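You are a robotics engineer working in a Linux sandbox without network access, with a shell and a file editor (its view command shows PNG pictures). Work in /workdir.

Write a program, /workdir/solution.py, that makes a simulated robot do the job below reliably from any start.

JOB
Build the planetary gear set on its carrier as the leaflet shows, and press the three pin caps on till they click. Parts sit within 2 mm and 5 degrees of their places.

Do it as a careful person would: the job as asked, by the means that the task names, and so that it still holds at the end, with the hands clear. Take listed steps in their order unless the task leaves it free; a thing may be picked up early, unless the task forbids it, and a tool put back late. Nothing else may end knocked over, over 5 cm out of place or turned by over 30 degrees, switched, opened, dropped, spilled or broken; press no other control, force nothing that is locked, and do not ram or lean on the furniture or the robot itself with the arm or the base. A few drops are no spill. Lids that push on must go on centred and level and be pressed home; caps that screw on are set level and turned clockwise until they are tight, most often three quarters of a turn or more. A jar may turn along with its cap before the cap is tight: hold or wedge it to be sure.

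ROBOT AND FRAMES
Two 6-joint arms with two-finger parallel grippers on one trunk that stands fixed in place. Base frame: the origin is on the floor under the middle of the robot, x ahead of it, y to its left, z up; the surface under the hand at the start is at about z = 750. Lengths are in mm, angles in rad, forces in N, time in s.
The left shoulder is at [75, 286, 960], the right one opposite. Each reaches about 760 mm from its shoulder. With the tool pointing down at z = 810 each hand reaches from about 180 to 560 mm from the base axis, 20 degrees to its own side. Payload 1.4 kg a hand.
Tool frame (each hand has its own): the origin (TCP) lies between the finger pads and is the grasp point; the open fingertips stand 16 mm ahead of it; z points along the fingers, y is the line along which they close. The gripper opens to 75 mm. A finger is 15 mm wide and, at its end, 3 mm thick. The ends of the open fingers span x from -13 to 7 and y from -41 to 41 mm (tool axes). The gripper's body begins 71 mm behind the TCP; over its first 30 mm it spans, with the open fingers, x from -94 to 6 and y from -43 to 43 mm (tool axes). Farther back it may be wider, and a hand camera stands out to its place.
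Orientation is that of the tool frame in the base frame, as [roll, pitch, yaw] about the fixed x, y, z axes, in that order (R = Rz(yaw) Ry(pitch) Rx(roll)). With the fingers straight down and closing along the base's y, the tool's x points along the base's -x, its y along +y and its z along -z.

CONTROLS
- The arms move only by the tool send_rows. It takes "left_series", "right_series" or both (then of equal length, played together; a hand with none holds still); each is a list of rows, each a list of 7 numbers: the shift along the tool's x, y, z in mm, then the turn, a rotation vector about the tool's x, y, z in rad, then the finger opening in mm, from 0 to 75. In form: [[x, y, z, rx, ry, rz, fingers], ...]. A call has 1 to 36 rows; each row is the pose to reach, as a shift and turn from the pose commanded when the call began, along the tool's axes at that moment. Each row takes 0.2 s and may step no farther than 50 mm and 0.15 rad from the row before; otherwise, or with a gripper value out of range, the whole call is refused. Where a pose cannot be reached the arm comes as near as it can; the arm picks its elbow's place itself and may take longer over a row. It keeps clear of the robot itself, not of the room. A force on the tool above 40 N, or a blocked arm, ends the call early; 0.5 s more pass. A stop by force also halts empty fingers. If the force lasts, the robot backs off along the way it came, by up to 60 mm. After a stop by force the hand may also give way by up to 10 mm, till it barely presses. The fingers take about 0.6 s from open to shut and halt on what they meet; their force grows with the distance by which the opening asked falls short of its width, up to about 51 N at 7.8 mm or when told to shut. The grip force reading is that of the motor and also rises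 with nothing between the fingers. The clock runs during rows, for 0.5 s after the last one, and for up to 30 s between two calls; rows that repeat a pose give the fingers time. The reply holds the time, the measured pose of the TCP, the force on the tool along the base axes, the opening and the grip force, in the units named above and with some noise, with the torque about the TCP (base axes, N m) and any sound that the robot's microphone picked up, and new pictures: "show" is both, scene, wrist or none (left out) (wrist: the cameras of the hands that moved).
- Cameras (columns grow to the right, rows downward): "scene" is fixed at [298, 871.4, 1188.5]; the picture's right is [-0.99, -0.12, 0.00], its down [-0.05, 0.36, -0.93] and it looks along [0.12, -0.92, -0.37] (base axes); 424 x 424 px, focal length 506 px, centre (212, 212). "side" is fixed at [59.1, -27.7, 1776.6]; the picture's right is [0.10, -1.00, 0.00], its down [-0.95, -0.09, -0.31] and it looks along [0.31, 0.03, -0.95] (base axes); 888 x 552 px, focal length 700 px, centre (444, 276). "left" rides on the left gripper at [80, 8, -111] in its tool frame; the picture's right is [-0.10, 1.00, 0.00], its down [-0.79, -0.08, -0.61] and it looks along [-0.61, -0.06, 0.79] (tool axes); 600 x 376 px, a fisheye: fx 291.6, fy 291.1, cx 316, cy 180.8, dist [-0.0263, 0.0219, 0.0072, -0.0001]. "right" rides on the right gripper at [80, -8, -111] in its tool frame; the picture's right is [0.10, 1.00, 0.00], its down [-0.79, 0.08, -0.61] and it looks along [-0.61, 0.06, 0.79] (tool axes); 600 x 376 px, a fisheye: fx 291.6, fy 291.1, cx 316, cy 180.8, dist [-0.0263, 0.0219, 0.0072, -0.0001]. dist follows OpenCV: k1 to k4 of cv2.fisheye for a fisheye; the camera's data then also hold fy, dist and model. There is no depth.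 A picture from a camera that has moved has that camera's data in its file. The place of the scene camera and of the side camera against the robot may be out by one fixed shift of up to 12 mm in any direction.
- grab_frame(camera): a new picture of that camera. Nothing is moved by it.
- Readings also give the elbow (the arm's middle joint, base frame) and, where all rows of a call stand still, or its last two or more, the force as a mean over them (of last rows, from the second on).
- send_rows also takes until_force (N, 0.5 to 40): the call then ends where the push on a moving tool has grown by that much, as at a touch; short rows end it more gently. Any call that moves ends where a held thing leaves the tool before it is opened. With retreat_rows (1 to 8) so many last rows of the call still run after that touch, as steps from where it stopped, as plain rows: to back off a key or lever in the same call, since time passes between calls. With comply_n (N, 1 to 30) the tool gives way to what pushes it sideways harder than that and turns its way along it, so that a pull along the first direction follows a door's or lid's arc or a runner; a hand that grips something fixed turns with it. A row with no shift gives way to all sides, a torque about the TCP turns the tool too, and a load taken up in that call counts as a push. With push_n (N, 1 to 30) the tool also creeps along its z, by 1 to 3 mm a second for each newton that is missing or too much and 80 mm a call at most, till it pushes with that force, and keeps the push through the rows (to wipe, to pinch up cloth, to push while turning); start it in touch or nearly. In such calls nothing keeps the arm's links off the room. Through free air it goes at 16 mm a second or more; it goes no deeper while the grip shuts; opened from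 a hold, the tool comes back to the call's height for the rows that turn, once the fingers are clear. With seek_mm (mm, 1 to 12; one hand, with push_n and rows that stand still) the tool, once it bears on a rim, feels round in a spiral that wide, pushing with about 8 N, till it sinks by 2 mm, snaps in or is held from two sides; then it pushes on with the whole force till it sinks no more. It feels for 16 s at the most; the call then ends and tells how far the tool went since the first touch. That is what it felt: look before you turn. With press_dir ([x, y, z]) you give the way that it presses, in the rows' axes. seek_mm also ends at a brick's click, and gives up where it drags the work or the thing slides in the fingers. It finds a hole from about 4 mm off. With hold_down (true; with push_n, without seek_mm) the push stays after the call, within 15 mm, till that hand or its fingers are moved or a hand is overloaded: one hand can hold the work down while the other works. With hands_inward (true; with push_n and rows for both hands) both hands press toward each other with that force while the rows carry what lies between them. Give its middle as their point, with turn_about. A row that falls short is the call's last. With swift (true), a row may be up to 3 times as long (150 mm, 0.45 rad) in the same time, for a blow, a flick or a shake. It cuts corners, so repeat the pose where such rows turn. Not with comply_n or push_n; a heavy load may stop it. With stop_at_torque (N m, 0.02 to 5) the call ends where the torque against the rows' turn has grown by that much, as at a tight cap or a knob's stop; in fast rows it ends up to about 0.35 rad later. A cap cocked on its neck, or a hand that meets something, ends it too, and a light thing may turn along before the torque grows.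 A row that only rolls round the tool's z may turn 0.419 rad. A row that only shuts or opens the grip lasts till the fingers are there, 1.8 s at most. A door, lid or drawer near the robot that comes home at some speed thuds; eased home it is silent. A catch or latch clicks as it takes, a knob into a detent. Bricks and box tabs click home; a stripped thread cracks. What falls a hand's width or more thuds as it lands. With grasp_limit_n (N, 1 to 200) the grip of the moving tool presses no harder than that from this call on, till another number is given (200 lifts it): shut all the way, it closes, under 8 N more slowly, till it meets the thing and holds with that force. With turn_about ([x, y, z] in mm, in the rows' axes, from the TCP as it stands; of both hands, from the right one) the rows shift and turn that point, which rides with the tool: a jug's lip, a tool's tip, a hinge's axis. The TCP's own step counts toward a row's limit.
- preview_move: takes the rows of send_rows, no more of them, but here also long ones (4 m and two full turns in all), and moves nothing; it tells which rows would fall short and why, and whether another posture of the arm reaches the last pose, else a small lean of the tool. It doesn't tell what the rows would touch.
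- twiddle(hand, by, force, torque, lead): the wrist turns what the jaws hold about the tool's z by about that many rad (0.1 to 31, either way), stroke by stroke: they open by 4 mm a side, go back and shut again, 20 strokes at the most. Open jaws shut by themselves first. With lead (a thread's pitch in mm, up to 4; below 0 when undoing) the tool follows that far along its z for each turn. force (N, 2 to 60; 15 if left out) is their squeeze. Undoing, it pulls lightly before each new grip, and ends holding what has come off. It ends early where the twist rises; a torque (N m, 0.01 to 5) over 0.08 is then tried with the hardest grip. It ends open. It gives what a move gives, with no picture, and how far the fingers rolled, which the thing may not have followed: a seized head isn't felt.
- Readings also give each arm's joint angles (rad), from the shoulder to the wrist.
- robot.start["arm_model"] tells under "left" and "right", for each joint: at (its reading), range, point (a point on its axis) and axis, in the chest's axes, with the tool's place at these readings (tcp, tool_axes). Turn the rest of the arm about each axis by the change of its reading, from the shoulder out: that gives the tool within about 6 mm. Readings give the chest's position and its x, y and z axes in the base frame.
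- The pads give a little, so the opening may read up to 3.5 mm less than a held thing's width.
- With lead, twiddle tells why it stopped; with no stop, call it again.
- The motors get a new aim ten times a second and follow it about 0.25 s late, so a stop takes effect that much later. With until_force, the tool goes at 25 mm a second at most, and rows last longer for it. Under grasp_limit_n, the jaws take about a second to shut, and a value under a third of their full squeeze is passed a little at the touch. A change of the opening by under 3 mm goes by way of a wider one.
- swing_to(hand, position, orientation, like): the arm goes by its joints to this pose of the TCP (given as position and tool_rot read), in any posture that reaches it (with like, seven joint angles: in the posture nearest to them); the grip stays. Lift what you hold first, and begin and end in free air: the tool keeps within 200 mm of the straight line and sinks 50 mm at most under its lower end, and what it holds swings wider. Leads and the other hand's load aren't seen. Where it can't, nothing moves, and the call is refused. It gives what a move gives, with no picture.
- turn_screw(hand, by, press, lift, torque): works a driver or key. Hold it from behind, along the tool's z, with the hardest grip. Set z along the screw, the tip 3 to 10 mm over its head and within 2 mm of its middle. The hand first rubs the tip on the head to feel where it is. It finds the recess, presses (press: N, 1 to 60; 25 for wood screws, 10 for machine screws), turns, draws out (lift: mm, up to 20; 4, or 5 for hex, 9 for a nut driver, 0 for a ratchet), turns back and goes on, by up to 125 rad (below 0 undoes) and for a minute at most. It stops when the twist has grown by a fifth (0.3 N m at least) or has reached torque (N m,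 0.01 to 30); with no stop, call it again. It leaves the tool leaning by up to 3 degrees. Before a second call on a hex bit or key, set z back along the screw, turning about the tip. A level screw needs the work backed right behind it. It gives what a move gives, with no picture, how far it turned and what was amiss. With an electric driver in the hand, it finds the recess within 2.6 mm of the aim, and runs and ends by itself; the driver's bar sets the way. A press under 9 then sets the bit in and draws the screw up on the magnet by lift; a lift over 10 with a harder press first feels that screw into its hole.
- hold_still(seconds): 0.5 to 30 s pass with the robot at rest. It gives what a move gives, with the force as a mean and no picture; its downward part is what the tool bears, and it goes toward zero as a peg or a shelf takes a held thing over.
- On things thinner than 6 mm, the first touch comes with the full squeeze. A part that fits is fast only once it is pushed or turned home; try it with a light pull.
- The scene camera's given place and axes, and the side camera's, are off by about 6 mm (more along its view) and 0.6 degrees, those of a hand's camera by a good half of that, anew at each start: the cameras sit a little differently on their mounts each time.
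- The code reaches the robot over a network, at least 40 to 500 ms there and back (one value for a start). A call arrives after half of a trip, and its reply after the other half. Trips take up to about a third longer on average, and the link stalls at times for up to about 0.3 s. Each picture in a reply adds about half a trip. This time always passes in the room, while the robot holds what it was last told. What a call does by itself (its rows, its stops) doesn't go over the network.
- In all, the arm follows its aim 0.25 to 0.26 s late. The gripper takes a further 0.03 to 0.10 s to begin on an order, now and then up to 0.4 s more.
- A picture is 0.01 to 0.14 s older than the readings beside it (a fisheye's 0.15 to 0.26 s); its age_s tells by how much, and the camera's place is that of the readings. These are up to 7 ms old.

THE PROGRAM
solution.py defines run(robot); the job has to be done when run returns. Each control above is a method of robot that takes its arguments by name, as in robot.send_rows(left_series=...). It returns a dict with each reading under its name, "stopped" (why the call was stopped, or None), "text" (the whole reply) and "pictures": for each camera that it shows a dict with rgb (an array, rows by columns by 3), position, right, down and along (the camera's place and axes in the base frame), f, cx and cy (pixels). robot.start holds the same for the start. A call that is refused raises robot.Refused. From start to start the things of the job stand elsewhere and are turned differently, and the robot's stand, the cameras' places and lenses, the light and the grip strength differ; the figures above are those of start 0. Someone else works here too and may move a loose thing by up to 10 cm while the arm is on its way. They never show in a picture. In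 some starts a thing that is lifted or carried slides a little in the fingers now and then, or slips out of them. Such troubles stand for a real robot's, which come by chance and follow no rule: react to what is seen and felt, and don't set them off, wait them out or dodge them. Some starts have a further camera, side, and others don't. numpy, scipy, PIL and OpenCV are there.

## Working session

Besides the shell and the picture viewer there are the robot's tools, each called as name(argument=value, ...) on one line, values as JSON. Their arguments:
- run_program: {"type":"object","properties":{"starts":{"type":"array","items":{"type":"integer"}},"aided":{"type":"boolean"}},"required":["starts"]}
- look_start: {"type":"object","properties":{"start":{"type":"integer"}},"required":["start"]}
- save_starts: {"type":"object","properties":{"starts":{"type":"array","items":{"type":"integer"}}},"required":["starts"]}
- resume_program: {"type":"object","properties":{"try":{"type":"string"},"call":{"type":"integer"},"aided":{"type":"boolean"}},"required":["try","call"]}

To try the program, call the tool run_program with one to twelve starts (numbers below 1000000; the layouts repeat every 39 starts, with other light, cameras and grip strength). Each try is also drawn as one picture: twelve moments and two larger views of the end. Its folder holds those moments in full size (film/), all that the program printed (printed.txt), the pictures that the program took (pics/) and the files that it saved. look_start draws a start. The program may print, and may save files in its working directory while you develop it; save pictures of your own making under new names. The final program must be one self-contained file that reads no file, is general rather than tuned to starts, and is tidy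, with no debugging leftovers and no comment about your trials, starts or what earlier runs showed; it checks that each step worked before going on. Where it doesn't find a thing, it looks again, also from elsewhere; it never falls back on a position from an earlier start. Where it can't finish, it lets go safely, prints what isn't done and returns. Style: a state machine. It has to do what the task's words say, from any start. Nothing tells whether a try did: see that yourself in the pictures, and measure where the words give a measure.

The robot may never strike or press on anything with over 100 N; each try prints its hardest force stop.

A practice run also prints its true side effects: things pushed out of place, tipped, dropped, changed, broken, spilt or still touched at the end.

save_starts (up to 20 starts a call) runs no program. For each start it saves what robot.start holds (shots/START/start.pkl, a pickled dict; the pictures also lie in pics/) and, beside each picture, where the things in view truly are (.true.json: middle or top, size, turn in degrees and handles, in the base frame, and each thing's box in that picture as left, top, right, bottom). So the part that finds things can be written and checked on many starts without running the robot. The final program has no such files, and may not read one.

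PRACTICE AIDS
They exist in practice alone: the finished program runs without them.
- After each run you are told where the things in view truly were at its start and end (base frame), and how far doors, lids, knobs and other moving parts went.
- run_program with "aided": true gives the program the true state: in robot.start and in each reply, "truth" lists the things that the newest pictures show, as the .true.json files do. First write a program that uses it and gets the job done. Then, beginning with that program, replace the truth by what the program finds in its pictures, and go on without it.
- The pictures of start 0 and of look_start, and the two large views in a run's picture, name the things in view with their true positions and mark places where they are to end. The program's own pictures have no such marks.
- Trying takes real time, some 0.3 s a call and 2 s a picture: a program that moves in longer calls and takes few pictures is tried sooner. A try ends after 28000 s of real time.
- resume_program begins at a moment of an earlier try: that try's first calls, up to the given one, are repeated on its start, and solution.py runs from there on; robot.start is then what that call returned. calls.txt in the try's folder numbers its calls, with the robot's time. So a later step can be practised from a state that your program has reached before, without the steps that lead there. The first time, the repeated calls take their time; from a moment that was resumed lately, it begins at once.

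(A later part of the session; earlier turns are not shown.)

```bash
cd /workdir && cat src/20_shapes.py src/30_view.py
```

```text
# ---------------------------------------------------------------- the parts

@dataclass(frozen=True)
class Edge:
    """A visible edge of a round feature, in the frame of its part (origin mid-underside).

    With a top it is the outline of a wall from z to top, otherwise a rim at z, of which
    only the near (half = 1) or the far half (-1) may show. The picture gets darker (-1)
    or brighter (1) going outwards over it, or either (0).
    """
    radius: float
    z: float
    outwards: int = 0
    half: int = 0
    top: float = None
    at: tuple = (0.0, 0.0)
    arm_end: bool = False   # only the half away from the part's axis exists

    def moved(self, offset):
        return replace(self, z=self.z + offset[2], top=self.top and self.top + offset[2],
                       at=tuple(self.at + np.asarray(offset[:2])))

    def trace(self, eye):
        """Points along the edge as seen from eye, with its outward normals and tangents."""
        towards = np.arctan2(eye[1] - self.at[1], eye[0] - self.at[0])
        if self.top is None:
            count = int(np.clip(4 * self.radius, 20, 160))
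            angles = (np.arange(count) + 0.5) * 2 * np.pi / count
            angles = towards + angles[self.half * np.cos(angles) >= 0.15 * abs(self.half)]
            if self.arm_end:
                angles = angles[polar(1, angles)[:, :2] @ self.at > 0]
            heights, tangents = self.z, polar(1, angles + np.pi / 2)
        else:
            count = int((self.top - self.z) / 2) + 1
            aside = np.arccos(min(1.0, self.radius / length(eye[:2] - self.at)))
            angles = np.repeat([towards - aside, towards + aside], count)
            heights, tangents = np.tile(np.linspace(self.z, self.top, count), 2), np.tile(UP, (2 * count, 1))
        return polar(self.radius, angles, heights) + [*self.at, 0], polar(1, angles), tangents


@dataclass(frozen=True)
class Solid:
    """An upright cylinder or tube that hides what lies behind it and is in the fingers' way."""
    radius: float
    z: float
    top: float
    inner: float = -np.inf
    at: tuple = (0.0, 0.0)

    def moved(self, offset):
        return replace(self, z=self.z + offset[2], top=self.top + offset[2], at=tuple(self.at + np.asarray(offset[:2])))

    def hides(self, points, eye):
        """Which points it hides from eye; those on its own surface get no margin."""
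        sight, centre = eye - points, self.at - points[:, :2]
        margin = np.where(length(centre) > self.radius + 1.5, 1.0, -1.0)
        enter, leave = ((z - points[:, 2]) / sight[:, 2] for z in (self.z - margin, self.top + margin))
        enter = np.maximum(enter, 0)
        closest = np.clip((centre * sight[:, :2]).sum(1) / (sight[:, :2] ** 2).sum(1), enter, leave)
        near, *ends = (length(centre - along[:, None] * sight[:, :2]) for along in (closest, enter, leave))
        return (points[:, 2] < self.top - 0.6) & (near < self.radius + margin) & (np.maximum(*ends) > self.inner)

    def clearance(self, points):
        distance = length(points[:, :2] - self.at)
        return np.maximum(np.maximum(distance - self.radius, self.inner - distance), points[:, 2] - self.top).min()


@dataclass(frozen=True)
class Hold:
    """How a part is gripped."""
    width: float
    tips: float             # height of the fingertips over the part's underside
    aside: float = 0.0      # distance of the grip from the part's axis


@dataclass(frozen=True)
class Kind:
    name: str
    count: int
    radius: float
    height: float
    edges: tuple
    solids: tuple = ()
    hold: Hold = None
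    folds: int = 0          # teeth or arms


def at_pins(*features, reach=1.0):
    return tuple(f.moved(pin * reach) for pin in PINS for f in features)


PINS = polar(33.0, np.arange(3) * 2 * np.pi / 3)
DISC_HEIGHT = 30.0          # of the carrier's face, the origin of its frame, over the table
PIN_TOP, POST_TOP = 35.0, 26.0

CARRIER = Kind("carrier", 1, 58, PIN_TOP,
               (Edge(58.1, 0, -1), Edge(10.9, 1.7), Edge(6, 4, top=23), Edge(6, 24.6, half=1), Edge(4.6, POST_TOP))
               + at_pins(Edge(4.9, 2, top=20), Edge(4.9, 0, 1, 1), Edge(4, 24.5, top=32), Edge(4, 33.8, half=1),
                         Edge(2.8, PIN_TOP)),
               (Solid(58, -30, -1), Solid(6, 0, POST_TOP))
               + at_pins(Solid(4.9, 0, 22), Solid(4, 22, PIN_TOP)))
WASHER = Kind("washer", 3, 12, 2, (Edge(12, 2), Edge(5.1, 2)), (Solid(12, 0, 0.8),), Hold(24, 0))
BEARING = Kind("bearing", 3, 8, 20, (Edge(8, 20, -1), Edge(5, 19.8, 1), Edge(7.6, 1, 0, 1), Edge(7.7, 2, top=17)),
               (Solid(8, 0, 20),), Hold(16, 7))
SUN = Kind("sun", 1, 20, 46, (Edge(10.9, 46), Edge(6.3, 46, 1), Edge(10.9, 22, top=44), Edge(10.9, 20, 0, 1)),
           (Solid(19.5, 0, 20), Solid(11, 20, 46)), Hold(22, 28), folds=18)
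PLANET = Kind("planet", 3, 16.5, 20, (Edge(8.15, 19.6, 1),), (Solid(16.5, 0, 20),), Hold(32.5, 7), folds=15)
RING = Kind("ring", 1, 57, 19, (Edge(57, 19, -1),), (Solid(57, 0, 19, 46),), Hold(10, 5, 52), folds=48)
SPIDER = Kind("spider", 1, 44, 16,
              (Edge(16.9, 16, -1), Edge(12.2, 16, 1)) + at_pins(Edge(3.9, 4, 1), Edge(10.9, 4, -1, arm_end=True)),
              (Solid(17, 0, 16),) + at_pins(Solid(11, 0, 4)) + at_pins(Solid(11, 0, 4), reach=0.65), Hold(34, 6), folds=3)
CAP = Kind("cap", 3, 8, 11, (Edge(8.1, 11, 0, -1), Edge(7.9, 1.2, 0, 1), Edge(8, 1.5, top=9.5)), (Solid(8, 0, 11),), Hold(16, 3))
KINDS = (CARRIER, RING, SPIDER, SUN, PLANET, WASHER, BEARING, CAP)


@dataclass(frozen=True)
class Step:
    """One part's place on the carrier, and the height at which it first meets something there."""
    kind: Kind
    seat: tuple
    entry: float


def on_pins(kind, z, entry):
    return tuple(Step(kind, tuple(pin + z * UP), entry) for pin in PINS)


LEAFLET = (*on_pins(WASHER, 0, PIN_TOP), *on_pins(BEARING, 2, PIN_TOP), Step(SUN, (0, 0, 2), POST_TOP),
           *on_pins(PLANET, 2, PIN_TOP), Step(RING, (0, 0, 0), 22), Step(SPIDER, (0, 0, 22.5), 48),
           *on_pins(CAP, 26.5, PIN_TOP))

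# One finger's corners and the stretches of its outline; y counts outwards from its pad.
FINGER = np.array([[7, 0, 16], [7, 3, 16], [-7, 0, 16], [-7, 3, 16], [6, 7.5, -7], [-23, 7.5, -7], [-23, 0, -7],
                   [6, 26, -48], [-50, 26, -45], [6, 27, -66], [6, 0, -66], [-50, 0, -45], [-55, 0, -66]], float)
FINGER_OUTLINE = (([7, 2.9, 14.5], [6.3, 6.55, -4], 14), ([5.9, 9.35, -11], [5.5, 18.6, -35], 6),
                  ([-6.8, 0, 14.5], [-28.5, 0, -14], 14), ([7, 0.4, 16], [7, 2.3, 16], 4))


def finger_points(points, opening, side):
    return (np.asarray(points) + [0, opening / 2, 0]) * [1, side, 1]


def hand_points(opening):
    """Points on the fingers, the gripper's body and its camera, in the tool frame."""
    finger = []
    for z in (16, 11, 6, 1, -4, -9, -15, -22, -30, -39, -48, -58):
        back, thick = np.interp(z, [-66, -45, -14, 16], [-55, -50, -28, -7]), np.interp(z, [-48, -35, -4, 16], [26, 19, 6.5, 3])
        finger += [(x, y, z) for x in np.linspace(back, 7, int((7 - back) / 6) + 1) for y in (0, thick)]
    body = [(x, y, -70) for x in np.linspace(-94, 6, 6) for y in np.linspace(-50, 50, 6)]
    camera = [(x, y, z) for x in (40, 68, 94) for y in (-22, 0, 22) for z in (-99, -126)]
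    return np.vstack([finger_points(finger, opening, -1), finger_points(finger, opening, 1), body, camera])


# ---------------------------------------------------------------- pictures

FINE = (2.5, 2, 1.5, 1.5)
COARSE = (12, 10, 8, 6, 4, *FINE)


def sample(image, pixels):
    flat = np.asarray(pixels, np.float32).reshape(-1, 2)
    padded = np.pad(flat, ((0, -len(flat) % 512 + 512), (0, 0))).reshape(-1, 512, 2)
    values = cv2.remap(image, padded, None, cv2.INTER_LINEAR)
    return values.reshape(-1, *image.shape[2:])[:len(flat)].reshape(np.shape(pixels)[:-1] + image.shape[2:])


class View:
    """A hand camera's picture, with the best estimate of where the tool was."""

    def __init__(self, picture, tool, mount, opening):
        self.lens, self.tool, self.mount, self.opening = picture, tool, mount, opening
        self.rgb = picture["rgb"].astype(np.float32)
        self.clear = self._clear_pixels()

    @property
    def camera(self):
        return self.tool @ self.mount

    @property
    def eye(self):
        return self.camera[:3, 3]

    def project(self, points):
        local, lens = carry(inverse(self.camera), points), self.lens
        off_axis = length(local[..., :2]) + 1e-9
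        angle = np.arctan2(off_axis, local[..., 2])
        bent = angle * np.polyval([*lens["dist"][::-1], 1], angle ** 2)
        return local[..., :2] * (bent / off_axis)[..., None] * [lens["f"], lens["fy"]] + [lens["cx"], lens["cy"]]

    def _clear_pixels(self):
        """1 where the picture shows the room rather than the gripper or the lens's rim."""
        clear = np.zeros(self.rgb.shape[:2], np.uint8)
        cv2.circle(clear, (int(self.lens["cx"]), int(self.lens["cy"])), 292, 1, -1)
        clear[:2], clear[:, :2], clear[:, -2:], clear[262:] = 0, 0, 0, 0
        for side in (-1, 1):
            corners = self.project(carry(self.tool, finger_points(FINGER, self.opening, side)))
            for piece in (corners[:7], corners[4:]):
                cv2.fillConvexPoly(clear, cv2.convexHull(np.round(piece).astype(np.int32)), 0)
        return cv2.erode(clear, np.ones((5, 5), np.uint8)).astype(np.float32)

    def shows(self, points):
        return sample(self.clear, self.project(points)) > 0.99

    def cues(self):
        """Per pixel: how unlike the green mat, how bright (log) and how orange it is."""
        smooth = cv2.GaussianBlur(self.rgb, (0, 0), 0.9)
        red, green, blue = np.moveaxis(smooth, 2, 0)
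        mat = (self.clear > 0) & (green > 1.08 * np.maximum(red, blue) + 1)
        if mat.sum() > 500:
            smooth = smooth * np.float32([40, 58, 45] / np.median(smooth[mat], 0))
        red, green, blue = np.moveaxis(smooth, 2, 0)
        light = smooth.mean(2) + 8
        foreign = np.clip(1.15 - (green - np.maximum(red, blue)) / light / 0.2, 0, 1)
        orange = np.clip((np.minimum(red, 1.5 * green) - blue) / (light + 12) / 0.45, 0, 1) * (red > 0.95 * green)
        return np.dstack([foreign, np.log(light / 56), orange, np.ones_like(light)]) * self.clear[..., None]

    def contrast(self, pixels, normals, outwards, offsets):
        """The strength of the edge across each normal, at these offsets along it (half a pixel apart)."""
        offsets = np.r_[offsets[0] - 1, offsets[0] - 0.5, offsets, offsets[-1] + 0.5, offsets[-1] + 1]
        line = pixels[:, None] + offsets[:, None] * normals[:, None]
        along = normals[:, None, ::-1] * [1, -1]
        profile = sum(sample(self.rgb, line + k * along) for k in (-0.8, 0, 0.8)) / 3
        slope = profile[:, 4:] + profile[:, 3:-1] - profile[:, 1:-3] - profile[:, :-4]
        strength = length(slope) * (slope.sum(2) * outwards[:, None] >= 0)
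        return strength / (profile.mean((1, 2))[:, None] + 40)


@dataclass
class Fit:
    pose: np.ndarray
    support: float          # share of the edge points in view that lie on an edge of the picture
    seen: float             # share of the edge points that are in view

    def good(self, support=0.5, seen=0.3):
        return self.support >= support and self.seen >= seen


def trace_edges(view, edges, solids, pose, blockers=()):
    """The points of the edges that the view should show, in the part's frame."""
    eye = carry(inverse(pose), view.eye)
    traced = [edge.trace(eye) for edge in edges]
    points, normals, tangents = (np.vstack(column) for column in zip(*traced))
    outwards = np.concatenate([np.full(len(t[0]), edge.outwards) for edge, t in zip(edges, traced)])
    shown = view.shows(carry(pose, points))
    for owner, bodies in ((pose, solids), *blockers):
        relative = inverse(owner) @ pose
        for solid in bodies:
            shown &= ~solid.hides(carry(relative, points), carry(relative, eye))
    return points[shown], normals[shown], tangents[shown], outwards[shown], shown.mean()


def edge_pixels(view, pose, points, normals, tangents):
    pixels = view.project(carry(pose, points))
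    across = unit(view.project(carry(pose, points + 0.1 * tangents)) - pixels)[:, ::-1] * [1, -1]
    out = view.project(carry(pose, points + 0.1 * normals)) - pixels
    return pixels, across * np.where((across * out).sum(1) < 0, -1, 1)[:, None]


def pixel_slopes(view, pose, points, across):
    """How far the points move across their edges with a change of the pose."""
    world = carry(pose, points)
    moves = view.project(world[:, None] + 0.01 * np.eye(3)) - view.project(world)[:, None]
    return np.einsum("nip,np,nij->nj", moves * 100, across, lever(world - pose[:3, 3]))


def align(view, trace, pose, spread, reach, widths=FINE):
    """Fit traced edges to the picture, starting from a pose that is right to within spread.

    A search of all shifts of up to reach pixels comes first, then rounds of robust least
    squares, in which each point looks for its edge within these widths.
    """
    change, stiffness, fresh = np.zeros(6), np.diag(1 / np.square(spread)), True
    for width in (reach, *widths):
        current = nudged(pose, change)
        points, normals, tangents, outwards, seen = trace(current)
        if len(points) < 6:
            return Fit(pose, 0.0, seen)
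        pixels, across = edge_pixels(view, current, points, normals, tangents)
        offsets = np.arange(-2 * np.ceil(width) - 1, 2 * np.ceil(width) + 2) / 2
        strength = view.contrast(pixels, across, outwards, offsets)
        index = np.arange(len(points))
        if fresh:
            fresh = False
            shifts = np.stack(np.meshgrid(offsets[1::2], offsets[1::2]), -1).reshape(-1, 2)
            shifts = shifts[length(shifts) <= reach]
            votes = np.sqrt(strength)[index, np.round(2 * (shifts @ across.T - offsets[0])).astype(int)].mean(1)
            miss = across @ shifts[np.argmax(votes * (1 - 0.1 * (length(shifts) / reach) ** 2))]
            weight = np.ones(len(points))
        else:
            peak = 1 + np.argmax((strength * np.exp(-0.5 * (offsets / width) ** 2))[:, 1:-1], 1)
            before, best, after = (strength[index, peak + k] for k in (-1, 0, 1))
            miss = offsets[peak] + np.clip((after - before) / (4 * (2 * best - before - after) + 1e-6), -0.5, 0.5)
            found = (best >= np.maximum(before, after)) & (best > 0.2)
            weight = found * np.minimum(1, best / 0.6) / (1 + (3 * miss / width) ** 2)
        slopes = pixel_slopes(view, current, points, across)
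        weighted = slopes.T * weight * min(4, 120 / len(points))
        change = change + np.linalg.solve(weighted @ slopes + stiffness, weighted @ miss - stiffness @ change)
    return Fit(nudged(pose, change), float(np.mean(found & (np.abs(miss) < 0.8))), seen)


def fit_shape(view, shape, pose, spread, reach, blockers=(), widths=FINE):
    return align(view, lambda at: trace_edges(view, shape.edges, shape.solids, at, blockers), pose, spread, reach, widths)


def fit_fingers(view):
    """Where the fingers really are, as a pose of the tool."""
    lines = [np.linspace(*finger_points([a, b], view.opening, side), count)
             for side in (-1, 1) for a, b, count in FINGER_OUTLINE]
    tangents = np.vstack([np.gradient(line, axis=0) for line in lines])
    traced = np.vstack(lines), tangents, unit(tangents), np.zeros(len(tangents)), 1.0
    starts = [nudged(view.tool, np.r_[depth * view.camera[:3, 2], 0, 0, 0]) for depth in range(-15, 16, 3)]
    fits = [align(view, lambda at: traced, start, spread_of(5, 5, 0.05 * DEG, 0.05 * DEG), 14) for start in starts]
    return max(fits, key=lambda fit: fit.support)


def spread_of(shift, height, tilt, yaw):
    return np.array([shift, shift, height, tilt, tilt, yaw])


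class TopView:
    """A view's cues as maps of level planes, one cell to a square millimetre."""
    FOREIGN, LIGHT, ORANGE = range(3)

    def __init__(self, view, middle, half_width):
        self.view, self.cues, self.planes = view, view.cues(), {}
        steps = np.arange(4 * (half_width // 2) + 1.0) - half_width
        self.cells = np.stack(np.meshgrid(middle[0] + steps, middle[1] + steps, indexing="ij"), -1)
        self.steep = length(self.cells - view.eye[:2]) < 1.5 * (view.eye[2] - TABLE)

    def would_show(self, part):
        rim = carry(part.pose, polar(part.kind.radius + 8, np.arange(8) * np.pi / 4, [[0], [part.kind.height]]))
        return bool(self.view.shows(rim).all() and length(part.place - self.view.eye[:2]) < 1.1 * (self.view.eye[2] - TABLE))

    def plane(self, height):
        if height not in self.planes:
            corners = np.dstack([self.cells[::4, ::4], np.full(self.steep[::4, ::4].shape, TABLE + height)])
            pixels = sample(self.view.project(corners).astype(np.float32), (self.cells - self.cells[0, 0])[..., ::-1] / 4)
            self.planes[height] = cv2.remap(self.cues, pixels, None, cv2.INTER_LINEAR)
        return self.planes[height]

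    def mean(self, cue, height, inner, outer, share=0.75):
        """A cue's mean over a ring round each cell; NaN where too little of the ring is in view."""
        steps = np.arange(-np.ceil(outer), np.ceil(outer) + 1)
        distance = np.hypot(steps[:, None], steps)
        ring = np.float32((distance >= inner) & (distance <= outer))
        total, shown = cv2.split(cv2.filter2D(self.plane(height)[..., [cue, 3]].copy(), -1, ring / ring.sum(),
                                              borderType=cv2.BORDER_CONSTANT))
        return np.where(shown > share, total / np.maximum(shown, share), np.nan)

    def likeness(self, kind):
        """Per cell, the tests that a part of this kind standing there passes with values above 0."""
        def body(*ring):
            return (self.mean(self.FOREIGN, *ring) - 0.65) / 0.3

        def mat(*ring):
            return (0.55 - self.mean(self.FOREIGN, *ring, share=0.4)) / 0.4

        def light(*ring):
            return self.mean(self.LIGHT, *ring)

        def orange(*ring):
            return self.mean(self.ORANGE, *ring)

        def steel(*ring):
            return np.minimum((light(*ring) - 0.3) / 0.3, (0.4 - orange(*ring)) / 0.2)

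        if kind is CARRIER:
            return body(30, 45, 55), mat(0, 84, 92), light(30, 45, 55) - light(30, 61, 65) - 0.1, orange(8, 62, 72) * 20 - 0.3
        if kind is RING:
            return steel(19, 51, 56), mat(10, 5, 30), mat(10, 68, 74), light(19, 51, 56) - light(19, 38, 45)
        if kind is SPIDER:
            arms = self.mean(self.FOREIGN, 4, 24, 38)
            return steel(16, 13, 16), light(16, 13, 16) - light(16, 0, 9) - 0.3, mat(2, 48, 54), 1 - abs(arms - 0.45) / 0.25
        if kind is SUN:
            return body(20, 0, 17), body(3, 0, 17), body(46, 0, 10), mat(10, 28, 33), (-0.2 - light(20, 0, 17)) / 0.5
        if kind is PLANET:
            return steel(20, 9, 12.5), body(3, 9, 12.5), mat(10, 24, 28), light(20, 9, 12.5) - light(20, 0, 6) - 0.3
        if kind is WASHER:
            return (orange(2, 0, 12) - 0.25) / 0.5, (0.2 - orange(2, 15, 19)) / 0.2, mat(2, 17, 24)
        if kind is BEARING:
            return steel(20, 5.5, 7.5), body(10, 0, 6), mat(10, 14, 18), light(20, 5.5, 7.5) - light(20, 0, 3.5) - 0.2
        hole = np.maximum(*(light(z, 5.5, 7.5) - light(z, 0, 3.5) for z in (11, 17)))
        return (body(10, 0, 6), body(2, 0, 6), mat(5, 12, 15), (0.3 - hole) / 0.2, (1.1 - light(11, 0, 6)) / 0.5,
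                (0.15 - orange(10, 0, 6)) / 0.1)

    def candidates(self, kind):
        tests = np.minimum(np.nan_to_num(self.likeness(kind), nan=-1), 1.5)
        score = np.where((tests.min(0) > 0) & self.steep, tests.min(0) + tests.mean(0), 0)
        for _ in range(kind.count + 3):
            cell = np.unravel_index(score.argmax(), score.shape)
            if score[cell] <= 0:
                return
            yield self.cells[cell]
            score[length(self.cells - self.cells[cell]) < kind.radius + 6] = 0


def rest_height(kind):
    return TABLE + DISC_HEIGHT * (kind is CARRIER)


def locate(view, kind, pose, reach):
    """Fit a part near the given upright pose, finding the turn of arms or pins as well."""
    spread = spread_of(8, length(pose[:3, 3] - view.eye) / 100, 0.7 * DEG, 4 * DEG)
    if kind is CARRIER:
        spread = spread_of(15, 15, 4 * DEG, 4 * DEG)
        pose = fit_shape(view, replace(kind, edges=kind.edges[:1], solids=()), pose, spread, reach, widths=COARSE).pose
    elif kind is SPIDER:
        pose = fit_shape(view, replace(kind, edges=kind.edges[:2], solids=()), pose, spread, reach).pose
    else:
        return fit_shape(view, kind, pose, spread, reach)
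    return fit_shape(view, kind, best_turn(view, kind, pose, 60), spread, 2)


def locate_washer(view, orange, pose, reach):
    """Fit a washer, which may lie aslant, starting from the outline of its patch of colour."""
    sight = view.eye - pose[:3, 3]
    axes = np.linalg.svd(sight[None])[2][1:]
    pixels = view.project(pose[:3, 3] + (np.dstack(np.mgrid[-80:81, -80:81])[..., ::-1] / 4) @ axes)
    outline = max(cv2.findContours(np.uint8(sample(orange, pixels) > 0.6), cv2.RETR_EXTERNAL, cv2.CHAIN_APPROX_NONE)[0],
                  key=len, default=[])
    flat = fit_shape(view, WASHER, pose, spread_of(8, length(sight) / 50, 8 * DEG, DEG), reach)
    if flat.support > 0.65 or len(outline) < 100:
        return flat
    middle, (narrow, wide), angle = cv2.fitEllipse(outline)
    local = (outline[:, 0] - middle) @ spin(angle * DEG * UP)[:2, :2]
    miss = (1 - 1 / length(local / [narrow / 2, wide / 2])) * length(local) / 4
    centre = pose[:3, 3] + (np.array(middle) - 80) / 4 @ axes
    if not 90 < wide < 112 or narrow > 0.8 * wide or not view.shows(centre + polar(15, np.arange(8) * np.pi / 4)[:, :2] @ axes).all():
        return flat
    slant = np.arccos(np.clip((narrow - 8) / (wide - 4), 0, 1))
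    axis = unit(sight) * np.cos(slant) + polar(np.sin(slant), angle * DEG)[:2] @ axes
    axis = max(axis, 2 * (axis @ unit(sight)) * unit(sight) - axis, key=lambda axis: axis[2])
    return Fit(frame(spin(turn_from_upright(axis)), centre - axis), float(np.mean(np.abs(miss) < 0.5)), 1.0)


def best_turn(view, shape, pose, degrees, blockers=()):
    """The pose turned about its axis, by so many degrees at most, to where the edges are strongest."""
    turns = [pose @ upright([0, 0, 0], yaw) for yaw in np.arange(-degrees, degrees + 1, 1.5) * DEG]
    return max(turns, key=lambda turned: edge_strength(view, shape, turned, blockers))


def edge_strength(view, shape, pose, blockers):
    points, normals, tangents, outwards, _ = trace_edges(view, shape.edges, shape.solids, pose, blockers)
    if not len(points):
        return 0.0
    pixels, across = edge_pixels(view, pose, points, normals, tangents)
    return np.sqrt(view.contrast(pixels, across, outwards, np.array([-0.5, 0, 0.5])).max(1)).mean()


def covers(shape, pose, point, eye):
    """Whether a part takes up the spot of the picture where a point is seen."""
    beyond = point + (point - eye) * (point[2] - TABLE + 3) / (eye[2] - point[2])
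    beyond, eye = carry(inverse(pose), [beyond, eye])
    return any(solid.hides(beyond[None], eye)[0] for solid in shape.solids)


def detect(top, kinds, known=()):
    """The parts on the table that a top view shows, as (kind, fit) pairs; known are (shape, pose) pairs."""
    found, taken, view, eye = [], list(known), top.view, top.view.eye
    for kind in kinds:
        for place in top.candidates(kind):
            pose = upright([*place, rest_height(kind)])
            if any(covers(*other, pose[:3, 3] + 0.7 * kind.height * UP, eye) for other in taken):
                continue
            reach = np.ceil(1 + 1500 / length(pose[:3, 3] - eye))
            fit = locate_washer(view, top.cues[..., top.ORANGE], pose, reach) if kind is WASHER else locate(view, kind, pose, reach)
            if fit.good(0.45 if len(kind.edges) > 2 or kind is PLANET else 0.55, 0.5):
                found.append((kind, fit))
                taken.append((kind, fit.pose))
    return found
```

```bash
cd /workdir && cat src/40_world.py src/55_scout.py src/60_plan.py
```

```text
# ---------------------------------------------------------------- map and calibration

@dataclass(eq=False)
class Part:
    kind: Kind
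    pose: np.ndarray
    belief: float = 0.0     # rises with each sighting, falls when its place is seen empty
    present: bool = True
    trusted: bool = False   # whether the calibration may rest on it
    handed: bool = False    # whether it has been set down on its way
    shape: Kind = None      # its kind's, together with what has been built onto it
    normals: list = field(default_factory=list)     # pairs of axes that look alike from where it was seen

    def __post_init__(self):
        self.shape = self.kind

    def build_on(self, step):
        self.shape = replace(self.shape, edges=self.shape.edges + tuple(e.moved(step.seat) for e in step.kind.edges),
                             solids=self.shape.solids + tuple(s.moved(step.seat) for s in step.kind.solids))

    @property
    def place(self):
        return self.pose[:2, 3]

    @property
    def slant(self):
        """The turn out of the level that agrees best with the last sightings."""
        pairs = np.array(self.normals[-4:] or [(UP, UP)])
        options = pairs.reshape(-1, 3)
        misses = length(options[:, None, None] - pairs).min(2).sum(1) + 0.15 * length(options - UP)
        return turn_from_upright(options[misses.argmin()])

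    @property
    def aslant(self):
        return length(self.slant) > 15 * DEG

    @property
    def perched(self):
        """Whether it lies on or against something."""
        return self.aslant or self.pose[2, 3] > TABLE + 4


@dataclass(eq=False)
class Shot:
    """One picture's lines of sight to points of parts."""
    hand: str
    reading: np.ndarray
    effects: np.ndarray     # of the arm's errors on the tool's pose
    drift: np.ndarray = field(default_factory=lambda: np.zeros(6))
    sights: list = field(default_factory=list)


class Mat:
    """Where the table has been seen bare. Anything else is taken to be the higher the wider it is."""
    CELL = 2.0
    CORNER = np.array([120.0, -560.0])
    CELLS = np.dstack([CORNER + CELL * np.dstack(np.mgrid[:340, :560]), np.full((340, 560), TABLE)])

    def __init__(self):
        self.bare = self.weight = self.room = self.depth = np.zeros(self.CELLS.shape[:2], np.float32)

    def note(self, view, cues):
        """Average a view in; near and new ones count the most."""
        foreign, _, _, clear = cv2.split(cv2.remap(cues, view.project(self.CELLS).astype(np.float32), None, cv2.INTER_LINEAR))
        distance = length(self.CELLS - view.eye)
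        weight = (clear > 0.99) * (distance < min(380.0, 2 * (view.eye[2] - TABLE))) * (250 / distance) ** 4
        share = weight / (self.weight + weight + 1e-9)
        self.bare = np.float32(self.bare + share * ((foreign < 0.42) - self.bare))
        self.weight = np.minimum(self.weight + weight, 3.0)

    def vacate(self, part):
        self.bare = np.maximum(self.bare, length(self.CELLS[..., :2] - part.place) < part.kind.radius + 3)

    def refresh(self, parts):
        """Work out the distances to and into what is neither bare mat nor one of these parts."""
        known = np.uint8(self.bare > 0.3)
        for part in parts:
            row, column = np.round((part.place - self.CORNER) / self.CELL).astype(int)
            cv2.circle(known, (int(column), int(row)), int((part.kind.radius + 5) / self.CELL), 1, -1)
        known = cv2.morphologyEx(known, cv2.MORPH_CLOSE, np.ones((3, 3), np.uint8))
        self.room, self.depth = (self.CELL * cv2.distanceTransform(mask, cv2.DIST_L2, 3) for mask in (known, 1 - known))

    def at(self, layer, points):
        return sample(layer, (points[..., 1::-1] - self.CORNER[::-1]) / self.CELL)

    def clearance(self, points):
        above = points[:, 2] - TABLE - 12 - 1.4 * np.minimum(self.at(self.depth, points), 60)
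        return np.maximum(self.at(self.room, points) + 3 - self.at(self.depth, points), above).min()


class World:
    """The parts' places and the arms' errors, adjusted together to agree with all pictures.

    An arm's errors are offsets of its joints, its base and its tool. What these leave
    unexplained in a picture (play, sag) is that picture's drift.
    """
    ERROR_SPREAD = np.r_[np.array([1.5, 1.5, 1.5, 2, 2, 3]) * DEG,
                         spread_of(2, 2, 0.3 * DEG, 0.1 * DEG), spread_of(1.5, 1.5, 0.4 * DEG, 0.4 * DEG)]
    DRIFT_SPREAD = spread_of(1.4, 1.3, 0.35 * DEG, 0.2 * DEG)
    SIGHT_SPREAD = 0.0016

    def __init__(self):
        self.errors = {hand: np.zeros(len(self.ERROR_SPREAD)) for hand in HANDS}
        self.mounts, self.parts, self.shots, self.mat = {}, [], [], Mat()
        self.failures = []      # places and headings at which the hand has failed in this step

    def standing(self):
        return [part for part in self.parts if part.present]

    def of_kind(self, kind):
        return sorted((p for p in self.parts if p.kind is kind and p.present), key=lambda p: -p.belief)

    def tool_pose(self, shot):
        return nudged(shot.reading, shot.effects @ self.errors[shot.hand] + shot.drift)

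    def add_sight(self, shot, view, part, pose):
        """Note that the shot shows the part at this pose."""
        if part.kind is CARRIER:
            points = np.vstack([polar(58, np.arange(6) * np.pi / 3), PINS + PIN_TOP * UP])
        else:
            points = np.array([part.kind.height * UP])
        if part.kind.folds == 3 or part.kind is CARRIER:
            turn = yaw_of(part.pose) - yaw_of(pose)
            pose = pose @ upright([0, 0, 0], turn - wrapped(turn, 2 * np.pi / 3))
        if part.kind is WASHER:
            sight, axis = unit(view.eye - pose[:3, 3]), pose[:3, 2]
            part.normals.append((axis, 2 * (axis @ sight) * sight - axis))
        rays = unit(carry(inverse(view.camera) @ pose, points))
        shot.sights += [(part, point, ray) for point, ray in zip(points, rays)]

    def turn(self, part, angle):
        """Note that a part has been turned; earlier sightings stay with the points that they were of."""
        part.pose = part.pose @ upright([0, 0, 0], angle)
        for shot in self.shots:
            shot.sights = [(owner, point @ spin(angle * UP) if owner is part else point, ray) for owner, point, ray in shot.sights]

    def adjust(self, rounds=2):
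        """Least squares over all shots, with each shot's drift eliminated on the way."""
        parts = [part for part in self.parts if part.trusted]
        shots = [shot for shot in self.shots if any(part.trusted for part, _, _ in shot.sights)]
        size = len(self.ERROR_SPREAD)
        spread = np.concatenate([self.ERROR_SPREAD] * 2 + [[100, 100, 6 if p.kind is WASHER else 0.01, 1] for p in parts])
        rests = [rest_height(p.kind) + p.aslant * p.kind.radius * np.sin(length(p.slant)) for p in parts]
        for _ in range(rounds):
            normal = np.diag(spread ** -2.0)
            offsets = [[0, 0, part.pose[2, 3] - rest, 0] for part, rest in zip(parts, rests)]
            pull = -normal @ np.concatenate([self.errors[hand] for hand in HANDS] + offsets)
            drifts = []
            for shot in shots:
                miss, by_drift, by_rest = self._misses(shot, parts, len(spread))
                inner = np.linalg.inv(by_drift.T @ by_drift + np.diag(self.DRIFT_SPREAD ** -2.0))
                link, own = by_drift.T @ by_rest, -by_drift.T @ miss - shot.drift / self.DRIFT_SPREAD ** 2
                normal += by_rest.T @ by_rest - link.T @ inner @ link
                pull += -by_rest.T @ miss - link.T @ inner @ own
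                drifts.append((inner @ own, inner @ link))
            step = np.linalg.solve(normal, pull)
            for shot, (own, link) in zip(shots, drifts):
                shot.drift = shot.drift + own - link @ step
            for index, hand in enumerate(HANDS):
                self.errors[hand] = self.errors[hand] + step[index * size:(index + 1) * size]
            for part, (x, y, z, yaw) in zip(parts, step[2 * size:].reshape(-1, 4)):
                part.pose = nudged(part.pose, np.array([x, y, z, 0, 0, yaw]))

    def _misses(self, shot, parts, unknowns):
        """By how much the shot's lines of sight miss their points, and the slopes of that."""
        tool, size = self.tool_pose(shot), len(self.ERROR_SPREAD)
        camera = tool @ self.mounts[shot.hand]
        owners, points, rays = zip(*(sight for sight in shot.sights if sight[0].trusted))
        origins = np.array([part.pose[:3, 3] for part in owners])
        points = np.array([carry(part.pose, point) for part, point in zip(owners, points)])
        rays, offsets = np.array(rays) @ camera[:3, :3].T, points - camera[:3, 3]
        across = (np.eye(3) - rays[:, :, None] * rays[:, None]) / (length(offsets) * self.SIGHT_SPREAD)[:, None, None]
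        miss = np.einsum("nij,nj->ni", across, offsets)
        if shot.drift.any():
            trust = 1 / np.sqrt(1 + (length(miss) / 3) ** 2)
            across, miss = across * trust[:, None, None], miss * trust[:, None]
        by_drift = -(across @ lever(points - tool[:3, 3])).reshape(-1, 6)
        by_rest = np.zeros((len(by_drift), unknowns))
        first = HANDS.index(shot.hand) * size
        by_rest[:, first:first + size] = by_drift @ shot.effects
        for row, (part, slopes) in enumerate(zip(owners, across @ lever(points - origins))):
            first = 2 * size + 4 * parts.index(part)
            by_rest[3 * row:3 * row + 3, first:first + 4] = slopes[:, [0, 1, 2, 5]]
        return miss.ravel(), by_drift, by_rest


# ---------------------------------------------------------------- looking around

WORKPLACE = np.array([420.0, 65.0, TABLE + DISC_HEIGHT])      # where the hands first look for the carrier
CALIBRATION_VIEWS = ((330, 0, 0), (260, 0, 0), (240, 50, 0), (240, -50, 0), (250, 20, 30), (250, -20, 25),
                     (300, 30, 0), (300, -30, 0), (300, 0, 20))                   # distance, askew, least lean
SURVEY_ROWS = ((150, 0), (255, 0), (350, 8), (395, 25))       # the camera's x and the hand's lean
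SURVEY_LINES = {"left": (60, 240, 420), "right": (0, -160, -330)}


def viewpoint(arm, eye, heading, lean):
    axes = tool_axes(heading, lean)
    return frame(axes, eye - axes @ arm.world.mounts[arm.hand][:3, 3])


def vantage(arm, target, distance, askew=0.0, least_lean=0, floor=SAFE_HEIGHT):
    """The reachable tool pose with a view of a point that is most like the one asked for, or None."""
    out = target - arm.chain.base
    for turn, lean in product((0, 40, -40, 80, -80), least_lean + np.r_[0:41:5, -10, -20]):
        heading, slant = np.arctan2(out[1], out[0]) + askew + turn * DEG, (lean + 23) * DEG
        pose = viewpoint(arm, target - distance * polar(np.sin(slant), heading, -np.cos(slant)), heading, lean * DEG)
        pose = raised(pose, max(0.0, floor - pose[2, 3], under_stand(nudged(pose, np.array([-20, 0, -20, 0, 0, 0])))))
        if arm.reaches(pose, 0.08):
            return pose
    return None


def top_view(view):
    """The top view of the piece of table that a view shows best."""
    height = view.eye[2] - TABLE
    ahead = unit(view.camera[:2, 2])
    return TopView(view, view.eye[:2] + 0.65 * height * ahead, int(min(0.95 * height, 240)))


def track_carrier(view, carrier, blockers=()):
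    """Fit the carrier with what has been built on it; it may have been turned a little on its stand."""
    spread = spread_of(4, 3, 1 * DEG, 1.5 * DEG)
    fit = fit_shape(view, carrier.shape, carrier.pose, spread, 8, blockers)
    pose = best_turn(view, carrier.shape, fit.pose, 12, blockers)
    if abs(wrapped(yaw_of(pose) - yaw_of(fit.pose))) > 1 * DEG:
        return max(fit, fit_shape(view, carrier.shape, pose, spread, 2, blockers), key=lambda fit: fit.support)
    return fit


def follow_turn(world, carrier, fit):
    angle = wrapped(yaw_of(fit.pose) - yaw_of(carrier.pose))
    if abs(angle) > 1.5 * DEG and fit.support > 0.4:
        say("carrier turned %.1f" % (angle / DEG))
        world.turn(carrier, angle)


def learn_from(arm, view, shot):
    """Adjust map and calibration to a new shot, and take its drift as the arm's."""
    world = arm.world
    world.shots.append(shot)
    world.adjust()
    if any(part.trusted for part, _, _ in shot.sights):
        arm.drift = shot.drift
    view.tool = arm.pose


def observe(arm):
    """Take a picture and bring the map up to date with it. Returns the parts that it shows."""
    world = arm.world
    view, shot = arm.look()
    top, carrier, shown = top_view(view), world.of_kind(CARRIER)[0], {}
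    fit = track_carrier(view, carrier)
    items = []
    if fit.good(0.5, 0.3):
        follow_turn(world, carrier, fit)
        world.add_sight(shot, view, carrier, fit.pose)
        items.append((carrier.shape, fit.pose, "%.2f" % fit.support))
    for kind, fit in detect(top, KINDS[1:], [(carrier.shape, carrier.pose)]):
        if length(fit.pose[:2, 3] - carrier.place) < 80:
            continue
        items.append((kind, fit.pose, "%s %.2f" % (kind.name[:3], fit.support)))
        sight = fit.pose[:3, 3] - view.eye
        part = next((p for p in world.of_kind(kind) if p not in shown and
                     length(np.cross(unit(sight), p.pose[:3, 3] - view.eye)) < 5 + 0.035 * length(sight)), None)
        if part is None:
            part = Part(kind, upright([*fit.pose[:2, 3], TABLE], yaw_of(fit.pose)))
            world.parts.append(part)
        else:
            part.trusted = True
        world.add_sight(shot, view, part, fit.pose)
        shown[part] = min(1.0, (fit.support - 0.42) / 0.22)
    keep("observe", view, *items)
    for part in world.standing():
        weight = min(2.0, (280 / length(part.pose[:3, 3] - view.eye)) ** 2)
        if part in shown:
            part.belief = min(part.belief + weight * shown[part], 4.0)
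        elif part is not carrier and top.would_show(part):
            part.belief -= 0.6 * weight
            part.present = part.belief > 0
    learn_from(arm, view, shot)
    world.mat.note(view, top.cues)
    return shown


def calibrate_camera(arm, views):
    """Set the camera's place on the hand by where its pictures show the open fingers."""
    lens = dict(views[0].lens, rgb=np.mean([view.rgb for view in views], 0))
    fit = fit_fingers(View(lens, np.eye(4), arm.given_mount, views[0].opening))
    note("mount", arm.hand, fit.pose[:3, 3], fit.support)
    if fit.support > 0.45:
        views[-1].mount = arm.world.mounts[arm.hand] = inverse(fit.pose) @ arm.given_mount


def calibrate_arm(arm, carrier):
    """View the carrier from several sides, finding it first if need be. Returns it."""
    world, views, sightings = arm.world, [], 0
    arm.order = FULL_OPEN
    for index, (distance, askew, lean) in enumerate(CALIBRATION_VIEWS):
        target = carrier.pose[:3, 3] if carrier else WORKPLACE + polar(70.0 * (index > 0), 2.4 * index)
        pose = vantage(arm, target, distance if sightings else 330, askew * DEG, lean, SAFE_HEIGHT + 20)
        if pose is None or sightings == 6:
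            continue
        arm.travel(pose, SAFE_HEIGHT + 20)
        view, shot = arm.look()
        views.append(view)
        calibrate_camera(arm, views)
        found = detect(TopView(view, target[:2], 130 if sightings else 200), [CARRIER])
        note("calib", arm.hand, index, [(f.pose[:3, 3], f.support) for _, f in found])
        keep("calib", view, *[(CARRIER, f.pose, "%.2f" % f.support) for _, f in found])
        for _, fit in found[:1]:
            if carrier is None:
                carrier = Part(CARRIER, upright([*fit.pose[:2, 3], rest_height(CARRIER)], yaw_of(fit.pose)), 9, trusted=True)
                world.parts.append(carrier)
            world.add_sight(shot, view, carrier, fit.pose)
            learn_from(arm, view, shot)
            sightings += 1
    if sightings < 2:
        raise Setback("the carrier is not in sight")
    return carrier


def survey_side(arm, round_=0):
    """Observe the arm's half of the table; each round looks from other places."""
    shift = polar(45.0 * (round_ > 0), 2.4 * round_, -12.0 * round_)
    arm.order = FULL_OPEN
    for line, y in enumerate(SURVEY_LINES[arm.hand]):
        for x, lean in SURVEY_ROWS[::1 if line % 2 else -1]:
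            pose = viewpoint(arm, shift + [x, y, 1000], 0, lean * DEG)
            if arm.reaches(pose, 0.05):
                arm.travel(pose, SAFE_HEIGHT)
                observe(arm)


# ---------------------------------------------------------------- choosing a grip

LEANS = np.array([0, 10, -10, 20, -20, 30, -30, 40, 50, 52]) * DEG
AROUND = np.arange(0, 360, 10) * DEG
CARRY_HEIGHT = 852.0                       # nothing on the table reaches so high
HANDOVER = np.array([320.0, 20.0])         # a place that both arms reach well
STOP_COST = 3.0
FINGER_ROOM = 5.0                          # gap on either side of a part between open fingers


@dataclass(frozen=True)
class Grip:
    """A way of standing the hand over an upright part."""
    kind: Kind
    lean: float
    heading: float
    side: int = 0           # on which side of the tool the axis of a part gripped aside lies
    cost: float = 0.0

    def pose(self, part_pose):
        """The tool's pose; the part's axis crosses the pads where they reach lowest."""
        hold, axes = self.kind.hold, tool_axes(self.heading, self.lean)
        overlap = min(3.0, 0.75 * (self.kind.height - hold.tips))
        slope, way = abs(np.tan(self.lean)) + 1e-6, 1 if self.lean >= 0 else -1
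        ahead = way * np.clip(overlap * (1 / slope - slope) / 2, 0, 7)
        corner = carry(upright(part_pose[:3, 3], self.heading), [-ahead, -self.side * hold.aside, hold.tips])
        return frame(axes, corner - axes @ (FINGERTIP * [way, 1, 1]))

    @property
    def carry_height(self):
        """The tool's height at which both it and the part clear everything."""
        return max(SAFE_HEIGHT, CARRY_HEIGHT + self.pose(np.eye(4))[2, 3])


def crowding(world, points, obstacles):
    """A cost for hand points that come close to parts, to the stand or to anything else on the table."""
    gaps = [solid.clearance(carry(inverse(part.pose), points)) for part in obstacles for solid in part.shape.solids]
    gaps.append(max(-2.0, world.mat.clearance(points)))
    return float(np.sum(np.maximum(0, 1 - np.array(gaps) / 7) ** 2) * 4 + 50 * (min(gaps[:-1], default=1) < 0.5))


def grips_at(arm, kind, part_pose, lean, side, headings, obstacles):
    """The grips at a place that the arm can reach, the roomiest first."""
    points = hand_points(kind.hold.width + 2 * FINGER_ROOM)
    near = [part for part in obstacles if length(part.place - part_pose[:2, 3]) < part.kind.radius + 170]
    out = part_pose[:3, 3] - arm.chain.base
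    grips = []
    for heading in headings:
        askew = abs(wrapped(heading - np.arctan2(out[1], out[0])))
        if askew < 105 * DEG:
            grip = Grip(kind, lean, heading, side)
            cost = crowding(arm.world, carry(grip.pose(part_pose), points), near) + 0.3 * askew ** 2
            cost += 6 * sum(length(place - part_pose[:2, 3]) < 12 and abs(wrapped(heading - failed)) < 25 * DEG
                            for place, failed in arm.world.failures)
            grips.append(replace(grip, cost=cost))
    for grip in sorted(grips, key=lambda grip: grip.cost):
        pose = grip.pose(part_pose)
        if (grip.cost < 40 and arm.reaches(pose, 0.1)
                and arm.slack(raised(pose, 30)) > 0.02 and arm.overhead(pose, grip.carry_height) is not None):
            yield grip


@dataclass
class Route:
    """How one arm takes a part from where it is to a goal: its seat, or a stop on the table."""
    arm: Arm
    pick: Grip
    put: Grip
    goal: np.ndarray
    cost: float

    @property
    def final(self):
        return self.goal[2, 3] > TABLE + 1


def plan_route(arms, part, goal):
    """The best route of one of the arms for a part to the goal pose, or None."""
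    kind, final, best = part.kind, goal[2, 3] > TABLE + 1, None
    turned, slant = final and kind is SPIDER, part.slant
    uphill = np.arctan2(slant[0], -slant[1]) + np.array([0, 180, 10, 190, -10, 170]) * DEG
    approaches = uphill if part.aslant else AROUND
    for lean, arm, side in product(LEANS, arms, (-1, 1) if kind.hold.aside else (0,)):
        awkward = (lean / ((15 if final else 25) * DEG)) ** 2 + (lean < 0)
        if best and best.cost < awkward:
            continue
        obstacles = [other for other in arm.world.standing() if other is not part and other.belief > 1]
        for pick in islice(grips_at(arm, kind, part.pose, lean, side, approaches, obstacles), 12 if turned else 1):
            headings = pick.heading + yaw_of(goal) - yaw_of(part.pose) + np.arange(3) * 2 * np.pi / 3 if turned else AROUND
            for put in islice(grips_at(arm, kind, goal, lean, side, headings, obstacles), 1):
                cost = awkward + pick.cost + put.cost
                if not best or cost < best.cost:
                    best = Route(arm, pick, put, goal, cost)
    return best


def free_spots(world, kind, near):
    """Poses on the table where a part can be set down with room around it, the handiest first."""
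    places = np.stack(np.meshgrid(np.arange(260.0, 500, 12), np.arange(-300.0, 400, 12)), -1).reshape(-1, 2)
    gaps = [length(places - part.place) - part.kind.radius - 20 * (part.kind is CARRIER) for part in world.standing()]
    room = np.min(gaps + [world.mat.at(world.mat.room, places)], 0) - kind.radius
    score = np.where(room > 14, np.minimum(room, 40) - length(places - near) / 8, -np.inf)
    while np.isfinite(score.max()):
        place = places[score.argmax()]
        yield upright([*place, TABLE])
        score[length(places - place) < 70] = -np.inf


def plan(arms, part, seat):
    """The route straight to the seat or, where that is awkward, to a stop on the way."""
    world = arms[0].world
    world.mat.refresh(world.standing())
    direct = None if part.kind is WASHER and part.perched else plan_route(arms, part, seat)
    if direct and (part.handed or direct.cost < STOP_COST + 1):
        return direct
    for spot in islice(free_spots(world, part.kind, HANDOVER), 6):
        first = plan_route(arms, part, spot)
        second = first and plan_route(arms, replace(part, pose=spot, normals=[]), seat)
        if second:
            return direct if direct and direct.cost < first.cost + STOP_COST + second.cost else first
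    return direct
```

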